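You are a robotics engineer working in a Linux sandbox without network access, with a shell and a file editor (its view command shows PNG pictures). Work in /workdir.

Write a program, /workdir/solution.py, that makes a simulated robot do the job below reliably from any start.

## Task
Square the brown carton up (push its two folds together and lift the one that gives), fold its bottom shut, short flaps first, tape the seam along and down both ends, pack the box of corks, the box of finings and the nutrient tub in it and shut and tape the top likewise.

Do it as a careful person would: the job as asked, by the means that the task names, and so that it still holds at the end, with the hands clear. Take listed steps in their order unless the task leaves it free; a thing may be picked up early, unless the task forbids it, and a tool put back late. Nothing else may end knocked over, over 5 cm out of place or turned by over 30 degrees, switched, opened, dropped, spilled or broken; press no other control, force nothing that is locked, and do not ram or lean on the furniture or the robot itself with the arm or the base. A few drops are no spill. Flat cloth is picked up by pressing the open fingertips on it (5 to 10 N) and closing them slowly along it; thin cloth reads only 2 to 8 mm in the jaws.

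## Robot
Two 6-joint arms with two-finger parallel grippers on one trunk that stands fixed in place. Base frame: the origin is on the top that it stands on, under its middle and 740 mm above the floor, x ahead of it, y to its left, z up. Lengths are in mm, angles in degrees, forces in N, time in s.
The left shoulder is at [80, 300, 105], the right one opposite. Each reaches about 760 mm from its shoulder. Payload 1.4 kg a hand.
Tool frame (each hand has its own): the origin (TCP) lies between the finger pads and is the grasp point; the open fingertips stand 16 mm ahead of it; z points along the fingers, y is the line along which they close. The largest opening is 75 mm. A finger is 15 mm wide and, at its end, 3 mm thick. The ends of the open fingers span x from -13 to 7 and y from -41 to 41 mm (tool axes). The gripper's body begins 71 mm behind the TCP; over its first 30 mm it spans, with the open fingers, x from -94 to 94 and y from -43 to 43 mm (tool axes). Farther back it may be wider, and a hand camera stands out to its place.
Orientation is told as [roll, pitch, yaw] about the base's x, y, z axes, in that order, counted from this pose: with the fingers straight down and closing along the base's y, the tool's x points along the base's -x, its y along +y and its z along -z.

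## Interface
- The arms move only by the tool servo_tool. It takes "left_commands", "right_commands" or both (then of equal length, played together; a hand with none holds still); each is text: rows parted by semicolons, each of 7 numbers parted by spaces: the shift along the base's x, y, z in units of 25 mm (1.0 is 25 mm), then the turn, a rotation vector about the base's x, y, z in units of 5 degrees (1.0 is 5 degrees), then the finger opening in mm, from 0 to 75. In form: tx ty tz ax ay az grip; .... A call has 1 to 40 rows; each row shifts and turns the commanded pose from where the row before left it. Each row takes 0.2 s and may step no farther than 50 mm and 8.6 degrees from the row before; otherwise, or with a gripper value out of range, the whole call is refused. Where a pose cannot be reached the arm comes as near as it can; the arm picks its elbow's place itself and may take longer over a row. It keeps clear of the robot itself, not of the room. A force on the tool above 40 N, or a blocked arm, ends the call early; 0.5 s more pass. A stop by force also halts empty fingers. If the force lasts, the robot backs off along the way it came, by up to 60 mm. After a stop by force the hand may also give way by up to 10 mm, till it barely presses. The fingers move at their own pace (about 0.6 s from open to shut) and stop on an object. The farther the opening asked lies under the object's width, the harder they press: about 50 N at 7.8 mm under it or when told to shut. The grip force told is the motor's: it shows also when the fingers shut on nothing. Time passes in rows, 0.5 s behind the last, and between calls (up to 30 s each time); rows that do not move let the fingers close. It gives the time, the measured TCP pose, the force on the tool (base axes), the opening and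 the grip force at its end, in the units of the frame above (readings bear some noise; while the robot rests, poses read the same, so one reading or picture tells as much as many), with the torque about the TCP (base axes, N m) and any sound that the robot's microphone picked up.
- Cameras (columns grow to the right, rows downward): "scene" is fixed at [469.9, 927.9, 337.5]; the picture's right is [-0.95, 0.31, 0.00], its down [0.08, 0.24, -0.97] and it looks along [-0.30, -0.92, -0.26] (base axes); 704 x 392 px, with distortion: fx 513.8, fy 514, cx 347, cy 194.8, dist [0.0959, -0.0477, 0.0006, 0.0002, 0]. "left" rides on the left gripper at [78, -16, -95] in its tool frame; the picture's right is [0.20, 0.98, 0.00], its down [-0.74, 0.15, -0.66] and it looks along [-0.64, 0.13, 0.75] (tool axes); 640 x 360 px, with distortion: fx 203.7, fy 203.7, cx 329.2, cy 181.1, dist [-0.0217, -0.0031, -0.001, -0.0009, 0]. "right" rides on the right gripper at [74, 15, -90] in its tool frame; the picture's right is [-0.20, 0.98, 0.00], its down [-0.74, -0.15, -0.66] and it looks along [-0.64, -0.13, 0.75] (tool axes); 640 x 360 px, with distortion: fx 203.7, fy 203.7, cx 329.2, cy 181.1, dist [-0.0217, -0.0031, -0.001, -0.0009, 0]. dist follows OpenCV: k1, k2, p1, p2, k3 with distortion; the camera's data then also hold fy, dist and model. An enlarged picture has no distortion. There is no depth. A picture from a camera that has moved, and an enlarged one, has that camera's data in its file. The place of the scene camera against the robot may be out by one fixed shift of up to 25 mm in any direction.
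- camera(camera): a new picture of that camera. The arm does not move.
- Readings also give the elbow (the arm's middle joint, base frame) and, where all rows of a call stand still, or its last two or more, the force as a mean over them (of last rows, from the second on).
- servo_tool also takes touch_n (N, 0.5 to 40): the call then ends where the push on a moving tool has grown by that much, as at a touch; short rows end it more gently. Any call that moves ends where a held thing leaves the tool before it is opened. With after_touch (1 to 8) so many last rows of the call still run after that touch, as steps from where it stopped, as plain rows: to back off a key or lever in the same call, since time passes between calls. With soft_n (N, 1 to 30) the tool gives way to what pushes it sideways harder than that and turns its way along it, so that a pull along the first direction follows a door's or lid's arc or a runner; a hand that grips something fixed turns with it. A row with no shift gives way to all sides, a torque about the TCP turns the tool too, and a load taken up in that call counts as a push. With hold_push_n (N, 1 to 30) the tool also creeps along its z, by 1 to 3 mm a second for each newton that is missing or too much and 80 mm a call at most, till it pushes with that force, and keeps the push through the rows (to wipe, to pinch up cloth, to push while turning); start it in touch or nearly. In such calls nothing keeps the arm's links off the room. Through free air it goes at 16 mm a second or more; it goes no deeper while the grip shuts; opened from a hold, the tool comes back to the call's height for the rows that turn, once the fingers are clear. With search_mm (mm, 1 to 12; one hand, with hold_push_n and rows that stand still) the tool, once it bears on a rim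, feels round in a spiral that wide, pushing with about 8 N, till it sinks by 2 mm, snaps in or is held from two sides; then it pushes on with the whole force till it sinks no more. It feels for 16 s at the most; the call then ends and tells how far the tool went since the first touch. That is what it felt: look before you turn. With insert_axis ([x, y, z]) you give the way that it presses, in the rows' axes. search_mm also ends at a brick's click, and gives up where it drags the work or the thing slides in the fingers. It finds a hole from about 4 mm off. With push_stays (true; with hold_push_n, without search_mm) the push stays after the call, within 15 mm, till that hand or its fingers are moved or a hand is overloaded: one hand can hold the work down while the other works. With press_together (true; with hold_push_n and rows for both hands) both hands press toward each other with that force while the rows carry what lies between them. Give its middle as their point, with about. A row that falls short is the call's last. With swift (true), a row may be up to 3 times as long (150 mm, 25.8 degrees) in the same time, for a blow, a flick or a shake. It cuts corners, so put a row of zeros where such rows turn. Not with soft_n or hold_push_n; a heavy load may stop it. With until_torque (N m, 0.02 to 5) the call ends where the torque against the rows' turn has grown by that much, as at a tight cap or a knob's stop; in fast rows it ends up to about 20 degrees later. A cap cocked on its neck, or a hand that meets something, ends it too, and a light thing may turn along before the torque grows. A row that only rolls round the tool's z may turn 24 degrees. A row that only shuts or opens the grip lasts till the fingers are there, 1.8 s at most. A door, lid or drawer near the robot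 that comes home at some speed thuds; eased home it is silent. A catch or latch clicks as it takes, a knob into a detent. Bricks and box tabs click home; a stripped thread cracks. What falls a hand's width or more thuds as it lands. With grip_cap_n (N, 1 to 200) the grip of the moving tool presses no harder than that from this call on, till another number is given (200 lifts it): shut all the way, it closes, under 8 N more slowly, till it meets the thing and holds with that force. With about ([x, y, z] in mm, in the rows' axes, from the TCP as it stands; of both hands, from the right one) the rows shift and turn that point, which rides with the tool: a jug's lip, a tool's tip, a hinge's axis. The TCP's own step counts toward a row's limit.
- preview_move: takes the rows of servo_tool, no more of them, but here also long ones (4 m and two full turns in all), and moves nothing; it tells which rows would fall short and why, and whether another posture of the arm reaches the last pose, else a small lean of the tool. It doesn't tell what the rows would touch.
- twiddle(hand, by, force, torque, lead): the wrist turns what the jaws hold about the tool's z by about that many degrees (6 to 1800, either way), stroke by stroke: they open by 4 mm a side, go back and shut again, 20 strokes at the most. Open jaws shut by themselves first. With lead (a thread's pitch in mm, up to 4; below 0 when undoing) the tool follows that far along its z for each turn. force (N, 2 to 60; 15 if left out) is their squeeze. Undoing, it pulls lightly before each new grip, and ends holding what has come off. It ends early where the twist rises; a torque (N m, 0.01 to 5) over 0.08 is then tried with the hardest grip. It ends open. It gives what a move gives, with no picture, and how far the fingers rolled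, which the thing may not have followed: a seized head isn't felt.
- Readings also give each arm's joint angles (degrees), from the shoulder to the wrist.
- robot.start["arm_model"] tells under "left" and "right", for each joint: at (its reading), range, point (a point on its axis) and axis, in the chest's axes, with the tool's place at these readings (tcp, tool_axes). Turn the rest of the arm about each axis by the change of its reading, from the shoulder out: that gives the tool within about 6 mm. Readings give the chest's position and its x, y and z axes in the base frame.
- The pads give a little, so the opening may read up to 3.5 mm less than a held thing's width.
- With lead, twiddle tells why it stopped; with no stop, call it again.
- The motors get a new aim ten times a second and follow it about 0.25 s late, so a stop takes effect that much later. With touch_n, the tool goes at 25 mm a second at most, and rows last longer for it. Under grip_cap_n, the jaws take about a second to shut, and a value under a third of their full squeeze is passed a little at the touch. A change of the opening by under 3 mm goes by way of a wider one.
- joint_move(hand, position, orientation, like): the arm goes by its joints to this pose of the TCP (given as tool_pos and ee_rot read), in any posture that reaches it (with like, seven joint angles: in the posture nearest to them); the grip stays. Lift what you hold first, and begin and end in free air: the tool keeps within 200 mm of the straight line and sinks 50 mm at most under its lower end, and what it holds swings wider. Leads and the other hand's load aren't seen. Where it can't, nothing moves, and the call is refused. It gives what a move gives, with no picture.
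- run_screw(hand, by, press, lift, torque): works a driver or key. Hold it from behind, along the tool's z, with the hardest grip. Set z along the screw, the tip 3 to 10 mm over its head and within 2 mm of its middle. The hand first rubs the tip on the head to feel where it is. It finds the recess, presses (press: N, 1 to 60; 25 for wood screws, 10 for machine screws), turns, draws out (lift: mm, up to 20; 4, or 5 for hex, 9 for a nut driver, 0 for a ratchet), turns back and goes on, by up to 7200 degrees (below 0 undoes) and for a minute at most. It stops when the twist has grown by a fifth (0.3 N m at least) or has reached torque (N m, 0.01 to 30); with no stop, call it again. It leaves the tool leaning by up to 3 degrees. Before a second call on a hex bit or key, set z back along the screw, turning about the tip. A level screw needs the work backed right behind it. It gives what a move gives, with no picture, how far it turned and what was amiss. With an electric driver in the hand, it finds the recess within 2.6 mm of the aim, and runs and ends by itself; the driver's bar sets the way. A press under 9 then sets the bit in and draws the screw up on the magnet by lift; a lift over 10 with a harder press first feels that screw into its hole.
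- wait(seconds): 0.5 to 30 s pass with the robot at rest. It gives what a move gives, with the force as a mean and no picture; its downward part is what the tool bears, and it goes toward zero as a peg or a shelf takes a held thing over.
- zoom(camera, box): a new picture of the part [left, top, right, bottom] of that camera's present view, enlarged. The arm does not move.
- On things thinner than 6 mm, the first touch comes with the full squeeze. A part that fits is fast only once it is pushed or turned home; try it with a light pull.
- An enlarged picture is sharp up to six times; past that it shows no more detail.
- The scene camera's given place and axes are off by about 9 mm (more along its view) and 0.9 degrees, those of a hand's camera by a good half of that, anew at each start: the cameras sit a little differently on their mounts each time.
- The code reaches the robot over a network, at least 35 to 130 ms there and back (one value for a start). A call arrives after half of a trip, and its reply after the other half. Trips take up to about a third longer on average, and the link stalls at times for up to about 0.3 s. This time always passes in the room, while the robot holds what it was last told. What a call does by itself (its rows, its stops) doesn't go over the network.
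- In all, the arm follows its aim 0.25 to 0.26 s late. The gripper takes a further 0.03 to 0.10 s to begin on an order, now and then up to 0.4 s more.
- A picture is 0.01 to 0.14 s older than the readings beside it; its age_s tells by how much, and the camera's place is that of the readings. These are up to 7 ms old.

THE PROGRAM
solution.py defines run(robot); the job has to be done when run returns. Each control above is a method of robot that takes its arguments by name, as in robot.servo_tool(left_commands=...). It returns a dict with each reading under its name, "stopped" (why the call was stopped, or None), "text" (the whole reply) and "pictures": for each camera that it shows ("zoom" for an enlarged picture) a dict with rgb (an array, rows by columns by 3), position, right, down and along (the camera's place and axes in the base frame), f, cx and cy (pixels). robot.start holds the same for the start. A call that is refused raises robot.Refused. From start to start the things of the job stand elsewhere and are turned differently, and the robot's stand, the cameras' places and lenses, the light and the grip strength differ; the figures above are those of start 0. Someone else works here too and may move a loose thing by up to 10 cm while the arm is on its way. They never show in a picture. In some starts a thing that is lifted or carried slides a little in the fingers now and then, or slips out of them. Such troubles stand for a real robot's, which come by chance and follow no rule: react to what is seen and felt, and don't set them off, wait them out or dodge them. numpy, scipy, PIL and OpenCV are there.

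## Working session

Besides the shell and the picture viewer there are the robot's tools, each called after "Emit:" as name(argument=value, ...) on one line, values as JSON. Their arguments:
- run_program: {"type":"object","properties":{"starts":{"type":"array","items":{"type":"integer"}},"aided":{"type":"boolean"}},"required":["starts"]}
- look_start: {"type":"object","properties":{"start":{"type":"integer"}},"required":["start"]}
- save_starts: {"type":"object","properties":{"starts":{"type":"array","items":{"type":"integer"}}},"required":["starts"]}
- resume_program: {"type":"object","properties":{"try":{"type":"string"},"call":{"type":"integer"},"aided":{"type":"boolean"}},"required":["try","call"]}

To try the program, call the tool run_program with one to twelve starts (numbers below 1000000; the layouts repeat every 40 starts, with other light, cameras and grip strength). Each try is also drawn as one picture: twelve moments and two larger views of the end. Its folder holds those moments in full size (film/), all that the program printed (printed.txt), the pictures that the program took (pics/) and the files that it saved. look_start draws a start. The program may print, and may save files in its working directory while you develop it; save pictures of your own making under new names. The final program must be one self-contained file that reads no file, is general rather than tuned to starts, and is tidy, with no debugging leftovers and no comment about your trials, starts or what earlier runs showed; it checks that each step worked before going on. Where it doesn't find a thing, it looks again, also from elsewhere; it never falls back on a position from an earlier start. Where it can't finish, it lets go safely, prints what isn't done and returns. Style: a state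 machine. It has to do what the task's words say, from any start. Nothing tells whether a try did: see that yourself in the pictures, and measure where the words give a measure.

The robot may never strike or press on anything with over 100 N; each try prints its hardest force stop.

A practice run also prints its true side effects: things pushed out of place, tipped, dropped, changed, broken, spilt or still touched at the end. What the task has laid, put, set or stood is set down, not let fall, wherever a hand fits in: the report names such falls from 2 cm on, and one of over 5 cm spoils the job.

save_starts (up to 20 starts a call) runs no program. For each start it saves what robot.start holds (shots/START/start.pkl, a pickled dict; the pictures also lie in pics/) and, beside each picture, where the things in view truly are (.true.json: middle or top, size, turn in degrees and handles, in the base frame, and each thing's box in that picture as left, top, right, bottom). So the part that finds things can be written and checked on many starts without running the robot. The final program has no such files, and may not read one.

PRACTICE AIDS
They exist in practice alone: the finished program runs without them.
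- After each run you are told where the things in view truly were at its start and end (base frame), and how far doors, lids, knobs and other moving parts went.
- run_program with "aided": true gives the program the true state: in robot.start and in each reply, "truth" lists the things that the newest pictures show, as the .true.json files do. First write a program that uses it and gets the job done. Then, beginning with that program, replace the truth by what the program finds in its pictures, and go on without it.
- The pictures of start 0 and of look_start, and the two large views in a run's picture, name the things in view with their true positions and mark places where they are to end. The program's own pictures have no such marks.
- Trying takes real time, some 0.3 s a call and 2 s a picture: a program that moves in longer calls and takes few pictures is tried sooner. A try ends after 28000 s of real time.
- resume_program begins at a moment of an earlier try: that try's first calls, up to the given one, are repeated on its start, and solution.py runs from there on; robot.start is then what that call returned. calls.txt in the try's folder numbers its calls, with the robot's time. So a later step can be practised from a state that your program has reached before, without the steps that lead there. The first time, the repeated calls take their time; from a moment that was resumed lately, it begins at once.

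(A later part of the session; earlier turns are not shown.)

```bash
cd /workdir; cat p/3_cameras.py p/4_sight.py
```

```text
# --------------------------------------------------------------------------------------------
# The hand cameras, and the calibration of the arms from their pictures
# --------------------------------------------------------------------------------------------

OPEN_TIPS = vec((5, -38.5, 13.8), (5, 38.5, 13.8))


def blurred(image, width):
    return cv2.GaussianBlur(image, (0, 0), width) if width > .5 else image


def sample(image, pixels):
    """The values of an image at an array of pixels; zero outside of it."""
    count = pixels.size // 2
    rows = np.zeros((count // 512 + 1, 512, 2), np.float32)
    rows.reshape(-1, 2)[:count] = np.clip(pixels.reshape(-1, 2), -9, 9999)
    values = cv2.remap(image, rows, None, cv2.INTER_LINEAR)
    return values.reshape(-1, *image.shape[2:])[:count].reshape(pixels.shape[:-1] + image.shape[2:])


class View:
    """A picture of a hand camera, with the place that it was taken from."""

    def __init__(self, picture, arm, other):
        self.rgb = np.ascontiguousarray(picture['rgb'], np.uint8)
        self.focal = vec(picture['f'], picture.get('fy', picture['f']))
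        self.middle = vec(picture['cx'], picture['cy'])
        self.distortion = vec(*picture.get('dist', np.zeros(5)))
        self.hand, self.q, self.opening = arm.name, arm.measured, arm.width
        self.other_arm = other.balls(other.measured)
        self.place(arm)

    def place(self, arm):
        """Works out where the camera was, and which pixels show the robot itself."""
        self.eye, self.R = arm.camera_pose(self.q)
        place, axes = arm.mount()
        robot = np.zeros(self.rgb.shape[:2], np.uint8)
        jaw, slide = self.opening / 2, 45 + .375 * self.opening
        finger = vec(*[(x, jaw + y, z) for x, thick, z in (
            (7, 3, 15), (-7, 3, 15), (7, 24, -36), (-55, 24, -33), (7, 24, -52), (-55, 24, -52))
            for y in (0, thick)])
        palm = Box(vec(-55, 0, -64), vec(76, 2 * slide, 28), np.eye(3)).points(4)
        for part in (finger, finger * (1, -1, 1), palm):
            outline = self.lens((part - place) @ axes).astype(np.int32)
            cv2.fillConvexPoly(robot, cv2.convexHull(outline), 1)
        centres, radii = self.other_arm
        around = unit(Box(ZERO, vec(1, 1, 1), np.eye(3)).points(4))
        for centre, radius in zip(centres[0], radii):
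            ball = (centre + radius * around - self.eye) @ self.R
            if unit(ball)[:, 2].min() > .3:
                cv2.fillConvexPoly(robot, cv2.convexHull(self.lens(ball).astype(np.int32)), 1)
        self.clear = cv2.dilate(robot, np.ones((9, 9), np.uint8)) == 0

    def lens(self, points):
        """Pixels of points in the camera's own frame."""
        depth = np.maximum(points[..., 2], 1e-3)
        x, y = points[..., 0] / depth, points[..., 1] / depth
        k1, k2, p1, p2, k3 = self.distortion
        r = np.minimum(x * x + y * y, 4)
        scale = 1 + r * (k1 + r * (k2 + r * k3)) + np.clip(2 * p1 * y + 2 * p2 * x, -.1, .1)
        return np.stack([x * scale + p2 * r, y * scale + p1 * r], -1) * self.focal + self.middle

    def project(self, points):
        return self.lens((points - self.eye) @ self.R)

    def rays(self, pixels):
        """Directions of pixels in the camera's own frame."""
        K = vec((self.focal[0], 0, self.middle[0]), (0, self.focal[1], self.middle[1]), (0, 0, 1))
        flat = cv2.undistortPointsIter(np.array(pixels, float).reshape(-1, 1, 2), K, self.distortion,
                                       None, None, (cv2.TERM_CRITERIA_COUNT, 20, 0)).reshape(-1, 2)
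        return unit(np.c_[flat, np.ones(len(flat))])

    def shows(self, points):
        """Which points lie in the picture and are not covered by the robot."""
        ahead = unit(points - self.eye) @ self.R[:, 2] > .45
        return ahead & (sample(self.clear.astype(np.uint8), self.project(points)) > 0)

    def scale(self, points):
        """Pixels per mm at some points."""
        return self.focal[0] / np.median((points - self.eye) @ self.R[:, 2])

    @cached_property
    def tones(self):
        """Logarithms of brightness, of red over green and of green over blue."""
        red, green, blue = cv2.split(np.log(blurred(self.rgb.astype(np.float32), .7) + 6))
        return cv2.merge([(red + green + blue) / 3, red - green, green - blue])

    @cached_property
    def edges(self):
        """How clear an edge each pixel is, as a vector at twice the angle of its gradient."""
        gx, gy = (cv2.Sobel(self.tones, cv2.CV_32F, *order, scale=1 / 8) for order in ((1, 0), (0, 1)))
        xx, yy, xy = (gx * gx).sum(2), (gy * gy).sum(2), (gx * gy).sum(2)
        weight = self.clear / (.5 * (xx + yy) + blurred(xx + yy, 2) + .025**2)
        return cv2.merge([(xx - yy) * weight, 2 * xy * weight])

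    @lru_cache(64)
    def soft_edges(self, blur):
        return blurred(self.edges, blur) * max(1, blur)**.5


def tip_pixels(arm, view, errors):
    place, axes = arm.mount(errors)
    return view.lens((OPEN_TIPS - place) @ axes)


def find_tips(arm, views):
    """Pixels of the two open fingertips: the top of what stays dark in all pictures."""
    steady = np.percentile([view.rgb[..., 0] for view in views], 75, axis=0).astype(np.float32)
    tips = []
    for u, v in tip_pixels(arm, views[0], np.zeros(ERRORS)).astype(int):
        patch = cv2.resize(steady[v - 35:v + 40, u - 40:u + 40], None, fx=4, fy=4,
                           interpolation=cv2.INTER_CUBIC)
        dark = patch < np.percentile(patch, (3, 60)).mean()
        _, labels, stats, _ = cv2.connectedComponentsWithStats(dark.astype(np.uint8))
        rows, columns = np.nonzero(labels == 1 + stats[1:, cv2.CC_STAT_AREA].argmax())
        top = vec(columns[rows < rows.min() + 8].mean(), rows.min())
        tips.append((u - 40, v - 35) + (top + .5) / 4 - .5)
    return np.array(tips)


def off_plane(u, v, baseline):
    """By how much, in radians, two rays fail to lie in one plane with their baseline."""
    return (np.cross(u, v) * baseline).sum(1) / np.sqrt(
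        (np.cross(baseline, u)**2).sum(1) + (np.cross(baseline, v)**2).sum(1))


def match_features(views):
    """Rows of (view, other view, ray in the one, ray in the other) for spots seen in both."""
    sift = cv2.SIFT_create(1500, contrastThreshold=.015, enable_precise_upscale=True)
    features, matches = {}, []
    for i, view in enumerate(views):
        mask = cv2.erode(view.clear.astype(np.uint8), np.ones((21, 21), np.uint8))
        spots, looks = sift.detectAndCompute(cv2.cvtColor(view.rgb, cv2.COLOR_RGB2GRAY), mask)
        if len(spots) > 2:
            features[i] = view.rays([s.pt for s in spots]), np.sqrt(looks / looks.sum(1, keepdims=True))
    for i, j in itertools.combinations(features, 2):
        unlike = np.sqrt(np.maximum(0, 2 - 2 * features[i][1] @ features[j][1].T))
        nearest = unlike.argmin(1)
        best, second = np.partition(unlike, 1, axis=1)[:, :2].T
        sure = (best < np.minimum(.4, .75 * second)) & (unlike.argmin(0)[nearest] == np.arange(len(best)))
        here, there = features[i][0][sure], features[j][0][nearest[sure]]
        u, v, baseline = here @ views[i].R.T, there @ views[j].R.T, unit(views[j].eye - views[i].eye)
        likely = (np.abs(off_plane(u, v, baseline)) < .2) & (u @ baseline > v @ baseline - .15)
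        matches.append(np.c_[np.full((len(u), 2), (i, j)), here, there][likely])
    return np.vstack(matches)


def calibrate(arms, views):
    """Fits the errors of both arms' models so that all pictures agree. Tells if they do."""
    spread = np.r_[.5, .4, .5, 3, 3, 4, 4, 4, 4, .4, .4, .3, 30, 30, 30,
                   1e-4, .02, .05, .1, .15, 1e-4, 1e-4, .03, .03, .05, .08, 1e-4]
    owner = np.array([int(view.hand == arms[1].name) for view in views])
    own_views = [[view for view in views if view.hand == arm.name] for arm in arms]
    tips = [find_tips(arm, seen) for arm, seen in zip(arms, own_views)]
    matches = match_features(views)
    first, second = matches[:, :2].astype(int).T
    nudges = np.eye(ERRORS) * 1e-3

    def prior(k, errors):
        """The errors are small, the tips are where they are seen, and at home the TCP reads true."""
        arm = arms[k]
        home = vec(-8 * arm.side, 22, -10, 78, 0, 0)
        return np.r_[errors / spread, 2 * (tip_pixels(arm, own_views[k][0], errors) - tips[k]).ravel(),
                     (arm.pose(home, errors)[0] - arm.chain(home)[0] - (2, 0, -1)) / (3, 3, 1.5)]

    errors = np.zeros((2, ERRORS))
    for tolerance in (.06, .03, .015, .008, .004, .003, .002, .002):
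        poses = [arms[k].camera_pose(view.q, errors[k]) for k, view in zip(owner, views)]
        eyes, axes = map(np.array, zip(*poses))
        pose_slope = np.zeros((len(views), 6, 2, ERRORS))
        for (i, k), (n, nudge) in itertools.product(enumerate(owner), enumerate(nudges)):
            p, R = arms[k].camera_pose(views[i].q, errors[k] + nudge)
            pose_slope[i, :, k, n] = np.r_[p - eyes[i], np.radians(turn_of(R @ axes[i].T))] / 1e-3
        u = np.einsum('nij,nj->ni', axes[first], matches[:, 2:5])
        v = np.einsum('nij,nj->ni', axes[second], matches[:, 5:8])
        baseline = eyes[second] - eyes[first]
        miss = off_plane(u, v, baseline)
        slope = np.zeros((len(miss), len(views), 6))
        rows = np.arange(len(miss))
        for n, d in enumerate(np.eye(3) * 1e-5):
            slope[rows, second, n] = (off_plane(u, v, baseline + d) - miss) / 1e-5
            slope[rows, first, n] = -slope[rows, second, n]
            slope[rows, first, n + 3] = (off_plane(u + np.cross(d, u), v, baseline) - miss) / 1e-5
            slope[rows, second, n + 3] = (off_plane(u, v + np.cross(d, v), baseline) - miss) / 1e-5
        slope = slope.reshape(len(miss), -1) @ pose_slope.reshape(-1, 2 * ERRORS)
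        stiffness, pull = np.zeros((2, ERRORS, 2, ERRORS)), np.zeros((2, ERRORS))
        for k in (0, 1):
            doubt = prior(k, errors[k])
            J = np.array([prior(k, errors[k] + nudge) - doubt for nudge in nudges]) / 1e-3
            stiffness[k, :, k], pull[k] = J @ J.T, J @ doubt
        change = np.zeros(2 * ERRORS)
        for _ in range(5):
            weight = (min(2.5 * tolerance, .02) * (1 + ((miss + slope @ change) / tolerance)**2))**-2
            change = -np.linalg.solve(slope.T * weight @ slope + stiffness.reshape(2 * ERRORS, -1),
                                      slope.T @ (weight * miss) + pull.ravel())
        errors = errors + change.reshape(2, ERRORS)
    for arm, fitted, seen in zip(arms, errors, own_views):
        arm.errors = fitted
        arm.p, arm.R = arm.pose(arm.q)
        for view in seen:
            view.place(arm)
    agreeing = np.bincount(owner[first] + owner[second], np.abs(miss) < .004, 3)
    return agreeing.min() > 100


# --------------------------------------------------------------------------------------------
# Finding things: the edges of their shapes are fitted to those in the pictures
# --------------------------------------------------------------------------------------------

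LENGTH, WIDTH, HEIGHT, FLAP = 220, 150, 101, 75
STILTS_RIM, UPRIGHT_RIM, FLOOR = 189, 114.8, 19.5
BOARD = vec(860, 330, BOARD_TOP)
GUN_HEIGHT = BOARD_TOP + 29
CORKS, FININGS, TUB = 'box of corks', 'box of finings', 'nutrient tub'
CARTON, GUN = 'carton', 'tape gun'
GUN_GRASP, GUN_ROLLER = vec(-42, -17, -9), vec(142.5, -48.5, 0)     # in the gun's frame
TAPE_ROLL = vec(37, 8, 0), ((37, 24), (54.5, 24), (54.5, -24))
ITEMS = {CORKS: vec(92, 48, 50), FININGS: vec(75, 36, 55), TUB: vec(50, 50, 64)}

# How much a pixel has of a thing's telling colour, from its red over green and green over blue.
COLOURS = {CORKS: lambda a, b: (.5 * b - a - .08) / .1,
           FININGS: lambda a, b: np.minimum(a - .5 * b - .2, b) / .15,
           TUB: lambda a, b: np.minimum(a, -b - .05) / .15,
           GUN: lambda a, b: np.minimum(a - b - .3, b + .1) / .2}

Flaps = namedtuple('Flaps', 'right far left near')
OPEN, SHORTS_IN = Flaps(0, 0, 0, 0), Flaps(0, 90, 0, 90)
AJAR, SHUT = Flaps(54, 90, 54, 90), Flaps(90, 90, 90, 90)
FLAT = 2


class Shape(namedtuple('Shape', 'points tangents solids')):
    """Points along a thing's edges, the edges' directions there, and boxes that may hide them."""

    def __add__(self, other):
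        return Shape(np.r_[self.points, other.points], np.r_[self.tangents, other.tangents],
                     self.solids + other.solids)

    def placed(self, origin, R):
        return Shape(origin + self.points @ R.T, self.tangents @ R.T,
                     [solid.placed(origin, R) for solid in self.solids])

    def seen_in(self, views):
        """Pairs of a view and the numbers of the points that it shows."""
        for view in views:
            seen = np.flatnonzero(view.shows(self.points))
            for solid in self.solids:
                seen = seen[~solid.hides(self.points[seen], view.eye)]
            if len(seen) > 9:
                yield view, seen


def box_shape(box, spacing, axes=(0, 1, 2)):
    points, tangents = [], []
    for axis in axes:
        count = round(box.size[axis] / spacing)
        grid = vec(*itertools.product((np.arange(count) + .5) / count - .5, (-.5, .5), (-.5, .5)))
        points.append(np.roll(grid, axis, 1) * box.size)
        tangents.append(np.tile(box.R[:, axis], (len(grid), 1)))
    return Shape(box.centre + np.vstack(points) @ box.R.T, np.vstack(tangents), [box])


def drum_shape(centre, circles, spacing=10):
    """An upright cylinder with circles of (radius, height) on it."""
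    angles = np.arange(0, 360, spacing)
    out = np.c_[cos(angles), sin(angles), 0 * angles]
    radii, heights = vec(*circles).T
    core = vec(1.35 * radii.max(), 1.35 * radii.max(), 2 * heights.max())
    return Shape(np.vstack([centre + radius * out + height * UP for radius, height in circles]),
                 np.tile(np.cross(UP, out), (len(circles), 1)),
                 [Box(centre, core, rot_z(angle)) for angle in (0, 30, 60)])


class Carton(namedtuple('Carton', 'frame opening flaps')):
    """The carton's place, the angle between its walls, and the angles of its upper flaps.

    While it stands, its frame lies in the middle of its rim, with x along the seam. While it
    lies, the frame is that of the wall underneath, with x toward the bottom flaps.
    """

    @property
    def lies(self):
        return self.frame.origin[2] <= BOARD_TOP

    @property
    def upright(self):
        return self.frame.origin[2] == UPRIGHT_RIM

    def at(self, x, y, yaw):
        return self._replace(frame=Frame((x, y, self.frame.origin[2]), yaw))

    def folded(self, **angles):
        return self._replace(flaps=self.flaps._replace(**angles))

    def room(self):
        if self.lies:
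            shift, height = WIDTH * cos(self.opening), WIDTH * sin(self.opening) + 10
            return Box(self.frame(0, shift / 2, height / 2), vec(252, 228 + abs(shift), height), self.frame.R)
        top = self.frame.origin[2] + min(FLAP, 8 + FLAP * cos(min(self.flaps.left, self.flaps.right)))
        return Box(vec(*self.frame.origin[:2], top / 2), vec(228, 158, top), self.frame.R)

    def shape(self):
        long, short = vec(LENGTH, 0, 0), WIDTH * vec(cos(self.opening), sin(self.opening), 0)
        plates = []
        for k, (side, beside) in enumerate(((long, -short), (short, long), (-long, short), (-short, -long))):
            along, length, height = unit(side), (LENGTH, WIDTH)[k % 2], HEIGHT - 7 * (k % 2)
            out = vec(along[1], -along[0], 0)
            middle = beside / 2 + 2 * out
            plates.append(box_shape(Box(middle, vec(length, 4, height), np.c_[along, out, UP]), 16, (0, 2)))
            for way, angle in ((UP, self.flaps[k]), (-UP, 90 * self.upright)):
                reach, face = way * cos(angle) - out * sin(angle), out * cos(angle) + way * sin(angle)
                flap = Box(middle + (height * way + FLAP * reach) / 2, vec(length - 3, 4, FLAP),
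                           np.c_[along, face, reach])
                # The sides of a short flap always run along other edges, so they tell nothing.
                plates.append(box_shape(flap, 16, (0,) if k % 2 and not self.lies else (0, 2)))
        shape = sum(plates[1:], plates[0])
        on_side = np.roll(np.eye(3), 1, 0)
        placing = (on_side @ short / 2 + 4 * UP, on_side) if self.lies else (-HEIGHT / 2 * UP, np.eye(3))
        return shape.placed(*placing).placed(self.frame.origin, self.frame.R)


SHAPES = {CORKS: box_shape(Box(ZERO, ITEMS[CORKS], np.eye(3)), 7),
          FININGS: box_shape(Box(ZERO, ITEMS[FININGS], np.eye(3)), 7),
          TUB: drum_shape(ZERO, ((25, 32), (25, 21), (23.5, -32))),
          GUN: drum_shape(*TAPE_ROLL) + box_shape(Box(vec(-88, -17, 0), vec(130, 21, 22), np.eye(3)), 7)}

Match = namedtuple('Match', 'score pose')


def trace(view, points, tangents):
    """Pixels of edge points, and the directions across the edges there."""
    pixels = view.project(points)
    return pixels, unit(view.project(points + tangents) - pixels + 1e-9)[..., ::-1] * (1, -1)


def agreement(edges, pixels, normals):
    """From 1 where the picture has an edge that runs as expected, to -1 where one crosses it."""
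    values, x, y = sample(edges, pixels), normals[..., 0], normals[..., 1]
    return values[..., 0] * (x * x - y * y) + values[..., 1] * 2 * x * y


def agreements(shape, views, slack=0):
    """The agreement of each point in sight, at its best within some pixels across its edge."""
    values = [np.zeros(10)]
    for view, seen in shape.seen_in(views):
        pixels, normals = trace(view, shape.points[seen], shape.tangents[seen])
        beside = pixels + np.arange(-slack, slack + 1)[:, None, None] * normals
        values.append(agreement(view.edges, beside, normals).max(0))
    return np.concatenate(values)


def evidence(shape, views):
    return (agreements(shape, views, 1) - .08).sum()


def sweep(shape, views, shifts, step):
    """A rough score for each of many shifts of a shape, which lie a step apart."""
    middle, total = shape.placed(shifts.mean(0), np.eye(3)), np.zeros(len(shifts))
    for view in views:
        seen = np.flatnonzero(~np.any([solid.hides(middle.points, view.eye) for solid in middle.solids], 0))
        seen = np.random.default_rng(0).permutation(seen)[:max(40, 400 // len(views))]
        blur = round(.4 * step * view.focal[0] / norm(middle.points.mean(0) - view.eye))
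        pixels, normals = trace(view, shifts[:, None] + shape.points[seen], shape.tangents[seen])
        total += agreement(view.soft_edges(blur), pixels, normals).sum(1) / (len(seen) + 1)
    return total


def grid(centre, reach, step):
    """Level places round a centre, as far as a reach along x and y."""
    x, y = (step * np.arange(-(r // step), r // step + 1) for r in np.broadcast_to(reach, 2))
    return centre + vec(*itertools.product(x, y, (0,)))


def fit(shape_at, views, pose, doubt, reaches=(24, 12, 6, 6)):
    """Shifts the numbers of a pose till the shape's edges lie on those of the pictures."""
    first = pose = vec(*pose)
    doubt, across = vec(*doubt), np.linspace(-1, 1, 17)
    for reach in reaches:
        shape = shape_at(pose)
        nudged = np.array([shape_at(pose + nudge).points for nudge in np.eye(len(pose)) * .1])
        strengths, slopes = [np.zeros((0, len(across)))], [np.zeros((0, len(pose)))]
        for view, seen in shape.seen_in(views):
            pixels, normals = trace(view, shape.points[seen], shape.tangents[seen])
            span = max(3, reach * view.scale(shape.points[seen]))
            beside = pixels[:, None] + span * across[:, None] * normals[:, None]
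            strengths.append(agreement(view.soft_edges(int(span / 8)), beside, normals[:, None]))
            slopes.append(((view.project(nudged[:, seen]) - pixels) * normals).sum(-1).T / (.1 * span))
        strength, slope = np.maximum(np.vstack(strengths), 0)**2, np.vstack(slopes)
        change = np.zeros(len(pose))
        for width in np.geomspace(.5, .2, 12):
            pull = strength * np.exp(-.5 * ((across - (slope @ change)[:, None]) / width)**2)
            pull = pull / (pull.sum(1, keepdims=True) + .15) / width**2 / 20
            change = np.linalg.solve(slope.T * pull.sum(1) @ slope + np.diag(doubt**-2),
                                     slope.T @ (pull @ across) - (pose - first) / doubt**2)
        pose = pose + change
    return Match(agreements(shape_at(pose), views).mean(), pose)


def best(matches):
    return max(matches, key=lambda match: match.score, default=Match(0, None))


def sure(match, least, name):
    if match.score < least:
        raise Trouble(f'the {name} is not to be seen')
    return match.pose


def fit_level(shape, views, frame, reach):
    """Fits the (x, y, yaw) of a shape that only slides and turns."""
    return fit(lambda pose: shape.placed(vec(*pose[:2], frame.origin[2]), rot_z(pose[2])), views,
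               (*frame.origin[:2], frame.yaw), (.8 * reach, .8 * reach, 5), (reach, .55 * reach, 6, 5))


def search(shape, views, places, step, yaws, count):
    """The best (x, y, yaw) of a level shape: a few unlike ones of many are fitted closely."""
    scores = np.ravel([sweep(shape.placed(ZERO, rot_z(yaw)), views, places, step) for yaw in yaws])
    poses, matches = vec(*[(x, y, yaw) for yaw in yaws for x, y, _ in places]), []
    for _ in range(count):
        start = poses[scores.argmax()]
        scores[norm((poses - start) * (1, 1, 3), axis=1) < 40] = -np.inf
        matches.append(fit_level(shape, views, Frame((*start[:2], places[0, 2]), start[2]), 1.6 * step))
    return best(matches)


def clearest(views, points, count):
    """The views that show most of some points, and from nearest."""
    merits = [view.shows(points).mean() / norm(points.mean(0) - view.eye) for view in views]
    return [views[i] for i in np.argsort(merits)[::-1][:count] if merits[i] > 0]


def colour_votes(name, views, points):
    """For each point, how much of a thing's colour the views show round it."""
    total, count = np.zeros(len(points)), np.full(len(points), .5 + len(views) / 12)
    for view in views:
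        colour = np.clip(COLOURS[name](view.tones[..., 1], view.tones[..., 2]), 0, 1) * view.clear
        seen = view.shows(points)
        total += seen * np.sqrt(sample(blurred(colour, 4), view.project(points)))
        count += seen
    return total / count


def find_board(views):
    places = grid(vec(320, 120, BOARD_TOP / 2), (80, 230), 12)
    match = search(box_shape(Box(ZERO, BOARD, np.eye(3)), 20, (0, 1)), views[::2], places, 12, range(80, 101, 2), 14)
    x, y, yaw = sure(match, .2, 'packing board')
    return Box(vec(x, y, BOARD_TOP / 2), BOARD, rot_z(yaw))


def fit_item(views, name, box, doubt):
    match = fit(lambda pose: SHAPES[name].placed(pose[:3], rot(pose[3:]) @ box.R),
                views, (*box.centre, 0, 0, 0), doubt, (12, 8, 6, 5))
    return Match(match.score, Box(match.pose[:3], box.size, rot(match.pose[3:]) @ box.R))


def find_item(views, name, floors, hint=None):
    """Tries every way for a thing to rest, round a hint and wherever its colour shows."""
    shape, size = SHAPES[name], ITEMS[name]
    points = np.vstack([grid(vec(310, -160, z), (260, 390), 10) for z in (30, 45, 60)])
    votes, matches = colour_votes(name, views, points), []
    if hint is not None:
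        votes[norm(points - hint, axis=1).argmin()] = 1
    while votes.max() > .08 and len(matches) < 20 and best(matches).score < .52:
        spot = points[votes.argmax()]
        votes[norm(points - spot, axis=1) < 60] = 0
        near = clearest(views, grid(spot, 40, 20), 10)
        places, options = grid(spot * (1, 1, 0), 36, 6), []
        for floor in floors:
            places[floor.distance(places + UP) < 0, 2] = floor.size[2]
        for rest in (np.eye(3), rot_x(90), rot_y(90))[:2 if name == TUB else 3]:
            for yaw in range(0, 180 if name != TUB else 1 if rest[2, 2] > .5 else 360, 12):
                R, height = rot_z(yaw) @ rest, abs(rest[2]) @ size / 2 * UP
                scores = sweep(shape.placed(height, R), near, places, 6)
                options.append(Match(scores.max(), Box(places[scores.argmax()] + height, size, R)))
        for _, box in sorted(options, key=lambda option: -option.score)[:5]:
            matches.append(fit_item(near, name, box, (10, 10, 5, 6, 6, 10)))
    return sure(best(matches), .3 if hint is None else .48, name)


def find_gun(views):
    points = grid(vec(320, 420, GUN_HEIGHT + 24), (220, 290), 10)
    spot = points[sum(colour_votes(GUN, views, points + shift) for shift in grid(ZERO, 20, 20)[::2]).argmax()]
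    near = clearest(views, grid(spot, 120, 40), 10)
    x, y, yaw = sure(search(SHAPES[GUN], near, grid(spot - 24 * UP, 56, 8), 8, range(0, 360, 8), 4), .3, GUN)
    return Frame((x, y, GUN_HEIGHT), yaw)


def fit_held_gun(views, arm):
    """Origin and axes of the held tape gun in the tool frame."""
    def placing(slip):
        R = rot(slip[3:]) @ tool(180, 90).T
        return slip[:3] - R @ GUN_GRASP, R

    shape, hand = drum_shape(*TAPE_ROLL, 3), arm.pose(views[0].q)
    match = best(fit(lambda slip: shape.placed(*placing(slip)).placed(*hand), views, (x, 0, z, 0, 0, 0),
                     (10, 1, 8, 2, 2, 1), (4, 2, 1, 1)) for x in range(-21, 36, 7) for z in range(-8, 30, 7))
    return placing(sure(match, .25, GUN))


def find_flat(views):
    places = grid(vec(320, 170, BOARD_TOP), (130, 230), 14)
    shape = Carton(Frame((0, -WIDTH / 2, 0), 0), FLAT, OPEN).shape()
    match = search(shape, clearest(views, places, 14), places, 14, range(-180, 180, 5), 8)
    x, y, yaw = sure(match, .25, CARTON)
    return Carton(Frame(Frame((x, y, BOARD_TOP), yaw)(0, -WIDTH / 2, 0), yaw), FLAT, OPEN)


def search_carton(views, guess, reach, turn, count):
    shape = guess.at(0, 0, 0).shape()
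    places, yaws = grid(guess.frame.origin * (1, 1, 0), reach, 14), np.arange(-turn, turn + 1, 5)
    match = search(shape, views, places, 14, guess.frame.yaw + yaws, count)
    return Match(match.score, guess.at(*match.pose))


def flap_evidence(views, carton, flap):
    """The carton's edges should show, and none should on the face of the flap."""
    shape = carton.shape()
    plate = shape.solids[3 * Flaps._fields.index(flap) + 1]
    spread = np.linspace(-.4, .4, 14)
    face = plate.centre + vec(*itertools.product(spread, (-.5, .5), spread)) * plate.size @ plate.R.T
    clutter = sum((norm(sample(view.edges, view.project(face[seen])), axis=1)**2 - .08).sum()
                  for view, seen in shape._replace(points=face).seen_in(views))
    return evidence(shape, views) - .5 * clutter


def find_flap(views, carton, flap):
    """The carton with one of its flaps at the angle that suits the pictures best."""
    return max((carton.folded(**{flap: angle}) for angle in range(105, -1, -3)),
               key=partial(flap_evidence, views, flap=flap))


def find_carton(views, frames):
    """The carton near one of some frames, with the angles that its walls and upper flaps have."""
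    matches = []
    for frame in frames:
        if frame.origin[2] == BOARD_TOP:
            matches += [search_carton(views, Carton(frame, opening, OPEN), 126, 40, 2)
                        for opening in (FLAT, 20, 40, 55, 70, 87)]
        else:
            matches += [search_carton(views, Carton(frame, 90, flaps), 126, 60, 3)
                        for flaps in (OPEN, SHORTS_IN, AJAR, SHUT)]
    rough = best(matches).pose
    for flap in () if rough.lies else 2 * ('left', 'right', 'far', 'near'):
        rough = find_flap(views, rough, flap)

    def carton_at(pose):
        return Carton(rough.at(*pose[:3]).frame, pose[3], Flaps(*pose[4:]))

    start = *rough.frame.origin[:2], rough.frame.yaw, rough.opening, *rough.flaps
    doubt = (10, 10, 5, rough.opening / 5, .1, .1, .1, .1) if rough.lies else (10, 10, 5, 3, 5, 5, 5, 5)
    return carton_at(sure(fit(lambda pose: carton_at(pose).shape(), views, start, doubt, (14, 8, 6, 6)), .24, CARTON))


def carton_stays(views, carton):
    """Whether close pictures, which show only a part of the carton, fit the place that it had."""
    x, y, _ = carton.frame.origin
    here = fit_level(carton.at(0, 0, 0).shape(), views, Frame((x, y, 0), carton.frame.yaw), 10)
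    rival = search_carton(views, carton, 112, 15, 4).pose
    found = best(Match(favour * evidence(option.shape(), views), option)
                 for favour, option in ((1.25, carton.at(*here.pose)), (1, rival)))
    return here.score > .12 and found.pose.frame.near(carton.frame, 12, 5)


def bare_spots(views, frame):
    """How many spots of the seam and of both ends are no deeper in colour than the card beside them."""
    spots = [(vec(x, 0, 3), UP) for x in range(-100, 101, 20)] + [
        (vec(end * (LENGTH / 2 + 4), 0, -depth), vec(end, 0, 0)) for end in (-1, 1) for depth in (10, 28, 46)]
    strips, bare = ((-52, -45, -38), (-12, 7, 12), (38, 45, 52)), 0
    for spot, out in spots:
        points = vec(*[[frame(*spot + shift * out[::-1] + (0, y, 0)) for y in strip for shift in (-4, 0, 4)]
                       for strip in strips])
        depths = [np.median(sample(view.tones, view.project(points)) @ (0, 1, 1), 1) @ (-.5, 1, -.5)
                  for view in views if unit(frame.local(view.eye) - spot) @ out > .15 and view.shows(points).all()]
        bare += not depths or np.mean(depths) < .2
    return bare
```

```bash
cd /workdir; sed -n 1,440p p/5_job.py
```

```text
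# --------------------------------------------------------------------------------------------
# The job
# --------------------------------------------------------------------------------------------

SURVEY_POSTURES = {
    'left': [(40, -5, 10, 70, -25, -60), (48, -29, 24, 58, -56, -103), (55, 5, 0, 75, -45, -100),
             (13, -19, 6, 81, -50, -108), (2, -35, 38, 53, -40, -96), (-7, -34, 38, 69, -45, -93),
             (-6, -21, 13, 85, -44, -87), (0, 6, 3, 65, -49, -105), (-40, 4, -4, 72, -26, -107),
             (-36, -2, 11, 51, -18, -101), (-35, -6, 26, 36, -62, -72), (-21, -4, 5, 83, -46, -22),
             (-69, 27, -28, 78, 58, 80), (-55, 8, 10, 70, 53, 106), (-67, -26, 14, 82, 26, 106),
             (-19, -18, 8, 68, 41, 107), (15, -10, 15, 70, 35, 95)],
    'right': [(-20, 0, 10, 60, 15, 30), (-30, 0, 5, 78, 42, 90), (-11, -7, 17, 74, 39, 85),
              (11, -31, 30, 64, 36, 92), (9, -2, 22, 39, 60, 85), (20, -5, 5, 52, 29, 111),
              (19, 40, -53, 80, 69, 87), (28, 10, 4, 67, 39, 81), (28, -11, 11, 77, 45, 95),
              (21, -3, 7, 73, 24, 73), (37, 13, -20, 82, 10, 73), (35, -2, -11, 83, 41, 54),
              (50, 19, -16, 80, 24, 24), (42, -21, -2, 80, -4, -81), (65, 9, 8, 65, -51, -98),
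              (52, -31, 29, 63, -47, -99)]}
EYES = {'left': (vec(160, 220, 370), vec(370, 250, 330)),
        'right': (vec(150, -150, 360), vec(370, -230, 330))}
END_EYES = {'left': (vec(330, 250, 360), vec(560, 290, 250)),
            'right': (vec(330, -230, 350), vec(70, -150, 280))}
OTHER_END_EYES = {'left': (vec(600, 220, 200), vec(70, 170, 260)),
                  'right': (vec(600, -130, 220), vec(260, -120, 380))}
FAR_EYES = {'left': (vec(400, 150, 340), vec(540, 170, 270))}
GUN_EYES = {'left': (vec(420, 360, 270), vec(330, 560, 280), vec(200, 480, 320))}
ROUND_A_THING = vec((60, 70, 190), (40, -80, 190), (-60, 20, 220))

# Where the carton is put for each step, so that both hands can reach it.
SQUARING = Frame((347, -28, BOARD_TOP), 23)
CROSSWISE = Frame((328, -8, STILTS_RIM), -75)
LENGTHWISE = Frame((323, 52, STILTS_RIM), 11)
PACKING = Frame((322, 45, UPRIGHT_RIM), 10)

# The work needs the room between these two lines for itself.
WORK_RIGHT, WORK_LEFT = -290, 425

GUN_BALLS = [(80, -23, -7, 58), (150, 15, -7, 32), (182, 32, -7, 28), (-40, 0, -7, 20), (-95, 0, -7, 20)]
GUN_MASS, GUN_HANDLE = .37, 22
FOLDING = (0, 10, 20, 30, 40, 50, 60, 75, 88)

# Ways into the carton as (x, y, height, tilt); the last point is where the thing is set down.
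# They leave the far end empty, where the short flap has to be bent right over.
BERTHS = {'end': [(-50, -5, 210, 0), (-55, 0, 160, 0), (-72, -5, 125, 0), (-79, -10, 87, 0)],
          'left': [(-15, -5, 200, 15), (-6, 15, 165, 18), (4, 22, 135, 22), (10, 25, 110, 26),
                   (10, 26, 85, 26), (4, 26, 0, 26)],
          'right': [(-15, 0, 200, -8), (-6, -10, 165, -14), (5, -18, 135, -16), (12, -22, 110, -18),
                    (12, -23, 80, -18), (4, -23, 0, -18)]}

STEPS = ('squaring the carton up', 'folding the bottom shut', 'taping the bottom',
         *(f'packing the {name}' for name in ITEMS), 'folding the top shut', 'taping the top',
         'putting the tape gun back')
MOST_STATES, MOST_TROUBLES, MOST_TAPINGS = 170, 14, 3

Grasp = namedtuple('Grasp', 'merit goal width')


class Roller:
    """Steers the roller of the held tape gun in the frame of the shut carton's top."""

    def __init__(self, body, top):
        self.body, self.arm, self.top = body, body.left, top
        self.trim = ZERO

    def goal(self, place, lean, force=ZERO):
        for less in range(12):
            R = self.top.R @ rot_y(lean - less) @ tool(-90, 0)
            p = self.top(*place) - R @ self.arm.contact
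            if self.arm.joints_for(p, R)[1] > 5:
                break
        return Goal(p, R, None, self.top.along(*force))

    def where(self):
        return self.top.local(self.arm.where(self.arm.contact))

    def to(self, x, z, lean, push=0, press=0, within=8):
        """Goes to a point of the seam's plane, and makes up for drag where it exerts no force."""
        free = vec(abs(push) < 1.5, 1, press < 1.5)
        for _ in range(4):
            self.body.go(left=self.goal(vec(x, 0, z) + self.trim, lean, vec(push, 0, -press)), step=5)
            miss = vec(x, 0, z) - self.where()
            self.trim = np.clip(self.trim + .6 * miss * free, -20, 20)
            if np.abs(miss * free).max() < within:
                break
        if np.abs(miss).max() > 25:
            raise Trouble('the roller of the tape gun does not follow the carton')
        return self.where()

    def ease(self, x, z, lean, press=0):
        """Takes the force off, and with it what has been added to make up for drag."""
        self.trim = self.trim * (0, 1, 0)
        self.body.go(left=self.goal(vec(x, 0, z) + self.trim, lean, -press * UP), step=5)

    def find_wall(self, expected, touch):
        """Shifts the frame after a carton that has been felt off its place."""
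        self.top = Frame(self.top(touch[0] - expected, 0, 0), self.top.yaw)


class Job:
    """A state machine: each state is a method that does its step and returns the next state."""

    def __init__(self, robot):
        self.body = Body(robot)
        self.left, self.right = self.body.arms
        self.to_do, self.troubles, self.alarmed = list(STEPS), 0, False
        self.survey_views, self.board = [], None
        self.items, self.in_hand, self.packed = {}, None, {}
        self.gun = self.gun_home = self.gun_place = self.gun_in_hand = self.roller = None
        self.carton = self.destination = None
        self.least_fold, self.bends, self.tapings = 84, 0, 0

    def run(self):
        state = self.survey
        for _ in range(MOST_STATES):
            state = self.enter(state)
            if not state or self.troubles > MOST_TROUBLES:
                break
        self.finish()

    def enter(self, state):
        try:
            return state()
        except Trouble as trouble:
            print(f'{state.__name__}: {trouble}')
            self.troubles += 1
            return {self.survey: self.survey, self.take_gun: self.seek_gun}.get(state, self.recover)

    def tick_off(self, step):
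        self.to_do = [other for other in self.to_do if other != step]

    def finish(self):
        for arm in self.body.arms:
            with contextlib.suppress(Trouble):
                self.free_hand(arm)
        print('Not done: ' + ', '.join(self.to_do) if self.to_do else 'The job is done.')

    # ---- Knowing where things are ----

    @property
    def frame(self):
        return self.carton.frame

    @property
    def upper_side(self):
        return 'top' if self.carton.upright else 'bottom'

    def note_item(self, name, box):
        self.items[name] = self.body.obstacles[name] = box

    def note_gun(self, gun):
        self.gun = gun
        self.body.obstacles[GUN] = Box(gun.origin, vec(308, 126, 58), gun.R)

    def note_carton(self, carton, destination=None):
        """While the carton is being moved, it may be at either end of its way."""
        self.carton, self.destination = carton, destination or carton
        self.body.obstacles.update({CARTON: carton.room(), 'destination': self.destination.room()})

    def inspect(self, target, arms, eyes=EYES):
        """Pictures of a place from several sides; after each trouble the sides differ a little."""
        chance, views = np.random.default_rng(self.troubles), []
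        for places in zip(*(eyes[arm.name] for arm in arms)):
            for arm, eye in zip(arms, places):
                with contextlib.suppress(Trouble):
                    self.body.face(arm, eye + chance.normal(0, min(25, 6 * self.troubles), 3), target)
            views += self.body.pictures(*arms)
        return views

    def roam(self, arm):
        """Pictures from all over the table."""
        body, views = self.body, []
        chance = np.random.default_rng(self.troubles)
        for q in SURVEY_POSTURES[arm.name]:
            q = vec(*q) + chance.uniform(-6, 6, 6) * (1, 0, 0, 0, 1, 1) * bool(self.troubles)
            with contextlib.suppress(Trouble):
                if not body.obstacles or body.clearance(arm, q, 75)[0] > 25:
                    body.move(arm, Goal(*arm.pose(q), 75))
                    views += body.pictures(arm)
        return views

    def seek(self, find, arm, views):
        """Finds a thing in some pictures, or else in more from elsewhere."""
        with contextlib.suppress(Trouble):
            return find(views)
        return find(views + self.roam(arm))

    def locate_carton(self, arms, eyes=EYES):
        frames = {self.frame, self.destination.frame}
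        room = self.destination.room()
        views = self.inspect(room.centre if self.destination.lies else self.destination.frame(0, 0, -30), arms, eyes)
        self.note_carton(self.seek(partial(find_carton, frames=frames), self.left, views))
        return views

    def locate_gun(self):
        views = self.inspect(self.gun_place.origin, [self.left], GUN_EYES)
        self.note_gun(self.seek(find_gun, self.left, views))

    def is_inside(self, point):
        return self.carton.upright and self.carton.room().distance(point) < -10

    def locate_item(self, name):
        """Looks closely where a thing should be, and failing that all over the table."""
        def look_inside():
            eyes = [self.frame(x, -15, 240) for x in (-50, 30)] if self.carton.upright else []
            return self.inspect(self.frame(0, 0, -70), [self.right], {'right': eyes})

        floor = Box(self.frame(0, 0, FLOOR / 2 - UPRIGHT_RIM), vec(LENGTH, WIDTH, FLOOR), self.frame.R)
        floors = [self.board, floor] if self.carton.upright else [self.board]
        for _ in range(2):
            place = self.items[name].centre
            views = (look_inside() if self.is_inside(place)
                     else self.inspect(place, [self.right], {'right': place + ROUND_A_THING}))
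            with contextlib.suppress(Trouble):
                self.note_item(name, find_item(views, name, floors, place))
                break
            self.note_item(name, find_item(views + self.roam(self.right) + look_inside(), name, floors))
        if self.is_inside(self.items[name].centre):
            self.packed[name] = self.frame.local(self.items.pop(name).centre)
            del self.body.obstacles[name]
            self.tick_off(f'packing the {name}')

    def confirm(self, in_place, name):
        """Ends a step whose last look before touching is amiss, unless the thing was just sought."""
        self.alarmed = not in_place and not self.alarmed
        if self.alarmed:
            raise Trouble(f'the {name} does not seem to be where it was')
        return in_place

    def approach_carton(self, left, right):
        for arm, goal in ((self.right, right), (self.left, left)):
            self.body.move(arm, goal)
        self.confirm(carton_stays(self.body.pictures(*self.body.arms), self.carton), CARTON)

    def expect_arrival(self, arms, within, what):
        if any(norm(arm.where(arm.contact) - arm.p - arm.R @ arm.contact) > within for arm in arms):
            raise Trouble(what)

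    def survey(self):
        views = self.survey_views = self.survey_views[-33:] + self.roam(self.left) + self.roam(self.right)
        if not calibrate(self.body.arms, views):
            raise Trouble('the pictures of the two hands do not agree')
        self.board = find_board(views)
        self.note_carton(find_flat(views))
        for name in ITEMS:
            self.note_item(name, find_item(views, name, [self.board]))
        self.note_gun(find_gun(views))
        self.gun_home = self.gun_place = self.gun
        if self.gun.origin[1] < WORK_LEFT:
            aside = min(WORK_LEFT + 25, self.board.points()[:, 1].max() - 38)
            self.gun_place = Frame((self.board.centre[0] + 55, aside, GUN_HEIGHT), self.gun.yaw)
        self.survey_views = []
        return self.make_room

    # ---- Getting out of trouble ----

    def free_hand(self, arm):
        """Takes a hand away from what it touches, and sets down what it holds."""
        body = self.body
        if arm.held and arm.width < (GUN_HANDLE if arm is self.left else self.in_hand[1].size.min()) - 8:
            arm.let_go()
            if arm is self.right:
                name, held = self.in_hand
                self.items[name] = held._replace(centre=vec(*arm.where()[:2], 35))
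        pinches = not arm.held and arm.grip == 0 and arm.width > 1
        here = Goal(*arm.pose(), min(75, arm.width + 25) if pinches else None)
        body.go_one(arm, here, hold=2)
        if body.clearance(arm, arm.q)[0] < 10:
            back = UP if arm.held else unit(UP - 2 * here.R[:, 2])
            body.go_one(arm, arm.leaning(here.p + (130 if arm.held else 75) * back, here.R), step=12)
        if arm.held and arm is self.left:
            self.lay_gun()
        elif arm.held:
            self.set_aside()
        arm.let_go()
        body.move(arm, arm.rest)

    def recover(self):
        self.body.wait(1)
        for arm in self.body.arms:
            self.free_hand(arm)
        return self.seek_all

    def seek_gun(self):
        self.body.wait(1)
        self.free_hand(self.left)
        self.locate_gun()
        return self.check_shut

    def seek_all(self):
        self.locate_carton(self.body.arms)
        self.locate_gun()
        for name in list(self.items):
            self.locate_item(name)
        return self.make_room

    # ---- Handling the three things ----

    def best_grasp(self, name, packing=False):
        """The way to take a thing from above that keeps farthest from its neighbours."""
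        arm, box = self.right, self.items[name]
        upright = np.abs(box.R[2]).argmax()
        down = -box.R[:, upright] * np.sign(box.R[2, upright])
        across, along = sorted((k for k in range(3) if k != upright), key=lambda k: box.size[k])
        width, reach = box.size[across], max(0, box.size[along] / 2 - 26)
        round_top = name == TUB and upright == 2
        rise = 4 if name == TUB and not round_top else box.size[upright] / 2 - 9
        level = np.c_[np.cross(box.R[:, across], down), box.R[:, across], down]
        grip, grasps = min(75, width + 22), []
        for turn, lean, sway, offset in itertools.product(
                range(0, 360, 15 if round_top else 180),
                (0,) if packing else (0, -12, 12, -24, 24, -34, 34),
                (0,) if packing or round_top else (0, -9, 9),
                (min(reach, 9),) if packing else {0, reach, -reach}):
            R = level @ rot_z(turn)
            goal = Goal(box.centre - R @ (offset, 0, rise), R @ rot_y(lean) @ rot_x(sway), grip)
            if arm.can_reach(goal):
                q, margin = arm.joints_for(goal.p, goal.R)
                gap = self.body.clearance(arm, q, grip, (name,), table=False)[0]
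                merit = (min(gap, 14) + .3 * min(margin, 12) - .15 * abs(lean) - .6 * abs(sway)
                         - .1 * abs(offset) - .01 * abs(q[5]))
                grasps.append(Grasp(merit, goal, width))
        return max(grasps, key=lambda grasp: grasp.merit, default=Grasp(-np.inf, None, width))

    def pick(self, name, packing=False):
        """Lifts a thing with the right hand. Returns how it lies in the tool frame."""
        body, arm = self.body, self.right
        before, grasp = self.items[name], self.best_grasp(name, packing)
        if grasp.goal is None:
            raise Trouble(f'the {name} is out of reach')
        body.move(arm, arm.above(grasp.goal._replace(grip=75), 70))
        match = fit_item(body.pictures(arm), name, before, (8, 8, 1, 2, 2, 6))
        in_place = match.score > .38 and norm(match.pose.centre - before.centre) < 20
        box = match.pose if self.confirm(in_place, name) else before
        turn = box.R @ before.R.T
        goal = Goal(box.centre + turn @ (grasp.goal.p - before.centre), turn @ grasp.goal.R, grasp.goal.grip)
        body.go(right=arm.above(goal, 32), step=12)
        body.settle(arm)
        body.go(right=goal, step=8)
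        self.expect_arrival([arm], 14, f'the fingers do not get round the {name}')
        p, R = arm.pose()
        body.go(right=Goal(grip=0), grip_cap_n=20)
        if abs(arm.width - grasp.width + 1) > 7:
            raise Trouble(f'the {name} is not in the fingers')
        held = Box((box.centre - p) @ R * (1, 0, 1), box.size, goal.R.T @ box.R)
        del body.obstacles[name]
        self.in_hand = name, held
        arm.held = [(*centre, grasp.width / 2 + 6) for centre in
                    held._replace(size=np.maximum(box.size - grasp.width, 0)).points()]
        body.go(right=arm.above(goal._replace(grip=0), 85), step=15)
        return held

    def parking_goal(self, name, held):
        """Where to set a held thing down: flat, in a row to the right of the working area."""
        arm = self.right
        axes = self.items[name].R
        upright = np.abs(axes[2]).argmax()
        up = axes[:, upright] * np.sign(axes[2, upright])
        axes = Rotation.align_vectors([UP], [up])[0].as_matrix() @ axes
        long = axes[:, max((k for k in range(3) if k != upright), key=lambda k: held.size[k])]
        others = [box for other, box in self.items.items() if other != name]
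        board_end = self.board.points()[:, 1].min()
        for y, x in itertools.product(np.arange(WORK_RIGHT - 32, min(WORK_RIGHT - 55, board_end - 65), -10),
                                      range(230, 460, 5)):
            options = []
            for turn in range(0, 360, 30 if name == TUB else 180):
                box = Box(vec(x, y, held.size[upright] / 2 - 2), held.size, rot_z(turn - bearing(long)) @ axes)
                edge = self.board._replace(size=self.board.size + 900 * UP).distance(box.points(3))
                if edge.max() < -8:
                    box = box._replace(centre=box.centre + BOARD_TOP * UP)
                elif edge.min() < 8:
                    continue
                if any(other.distance(box.points(5)).min() < 20 for other in others):
                    continue
                R = box.R @ held.R.T
                goal = Goal(box.centre - R @ held.centre, R)
                q, margin = arm.joints_for(goal.p, R)
                if margin > 6 and self.body.clearance(arm, q, table=False)[0] > 10:
                    options.append((norm(q - arm.q), goal, box))
            if options:
                return min(options, key=lambda option: option[0])[1:]
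        raise Trouble(f'there is no room to set the {name} aside')

    def set_aside(self):
        body, arm = self.body, self.right
        goal, box = self.parking_goal(*self.in_hand)
        body.move(arm, arm.above(goal, 85))
        body.go(right=[arm.above(goal, 20), goal], step=10, hold=1)
        body.go(right=Goal(grip=min(75, arm.width + 16)))
        arm.let_go()
        self.note_item(self.in_hand[0], box)
        body.go(right=arm.above(goal, 70), step=15)

    def make_room(self):
        in_the_way = [name for name, box in self.items.items() if box.centre[1] > WORK_RIGHT - 15
                      or box.points()[:, 1].max() > WORK_RIGHT + 15 or not self.best_grasp(name, True).goal]
        if in_the_way:
            self.pick(max(in_the_way, key=lambda name: min(8, self.best_grasp(name).merit)))
            self.set_aside()
            return self.make_room
        return self.check_carton if self.gun.near(self.gun_place, 25, 12) else self.shift_gun

    # ---- Handling the tape gun ----

    def measure_gun(self):
        """The gun may slide in the fingers, so the place of its roller is taken from a picture."""
        origin, R = self.gun_in_hand = fit_held_gun(self.body.pictures(self.left), self.left)
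        self.left.contact = origin + R @ GUN_ROLLER

    def fetch_gun(self):
        body, arm = self.body, self.left
        body.move(arm, arm.above(Goal(self.gun(*GUN_GRASP), tool(self.gun.yaw + 180, 90), 75), 110))
        score, (x, y, yaw) = fit_level(SHAPES[GUN], body.pictures(arm), self.gun, 16)
        if self.confirm(score > .42, GUN):
            self.note_gun(Frame((x, y, GUN_HEIGHT), yaw))
        goal = Goal(self.gun(*GUN_GRASP), tool(self.gun.yaw + 180, 90), 56)
        body.go(left=arm.above(goal, 45), step=15)
        body.settle(arm)
        body.go(left=goal, step=10)
        body.go(left=Goal(grip=0))
        if abs(arm.width - GUN_HANDLE) > 6:
            raise Trouble('the tape gun is not in the fingers')
        arm.mass, arm.mass_centre, arm.held = GUN_MASS, vec(50, 0, 0), GUN_BALLS
        self.gun_in_hand = (self.gun.origin - goal.p) @ goal.R, goal.R.T @ self.gun.R
        del body.obstacles[GUN]
        body.go(left=arm.above(goal._replace(grip=0), 100), step=15)
        self.measure_gun()

    def lay_gun(self):
        body, arm = self.body, self.left
        R = self.gun_place.R @ self.gun_in_hand[1].T
        goal = Goal(self.gun_place.origin - R @ self.gun_in_hand[0], R)
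        body.move(arm, arm.above(goal, 80))
        body.go(left=goal, step=10, hold=1)
        arm.let_go()
        body.go(left=goal)
        body.go(left=Goal(grip=56))
        self.note_gun(self.gun_place)
        body.go(left=arm.above(goal, 100))

    def shift_gun(self):
        self.fetch_gun()
```

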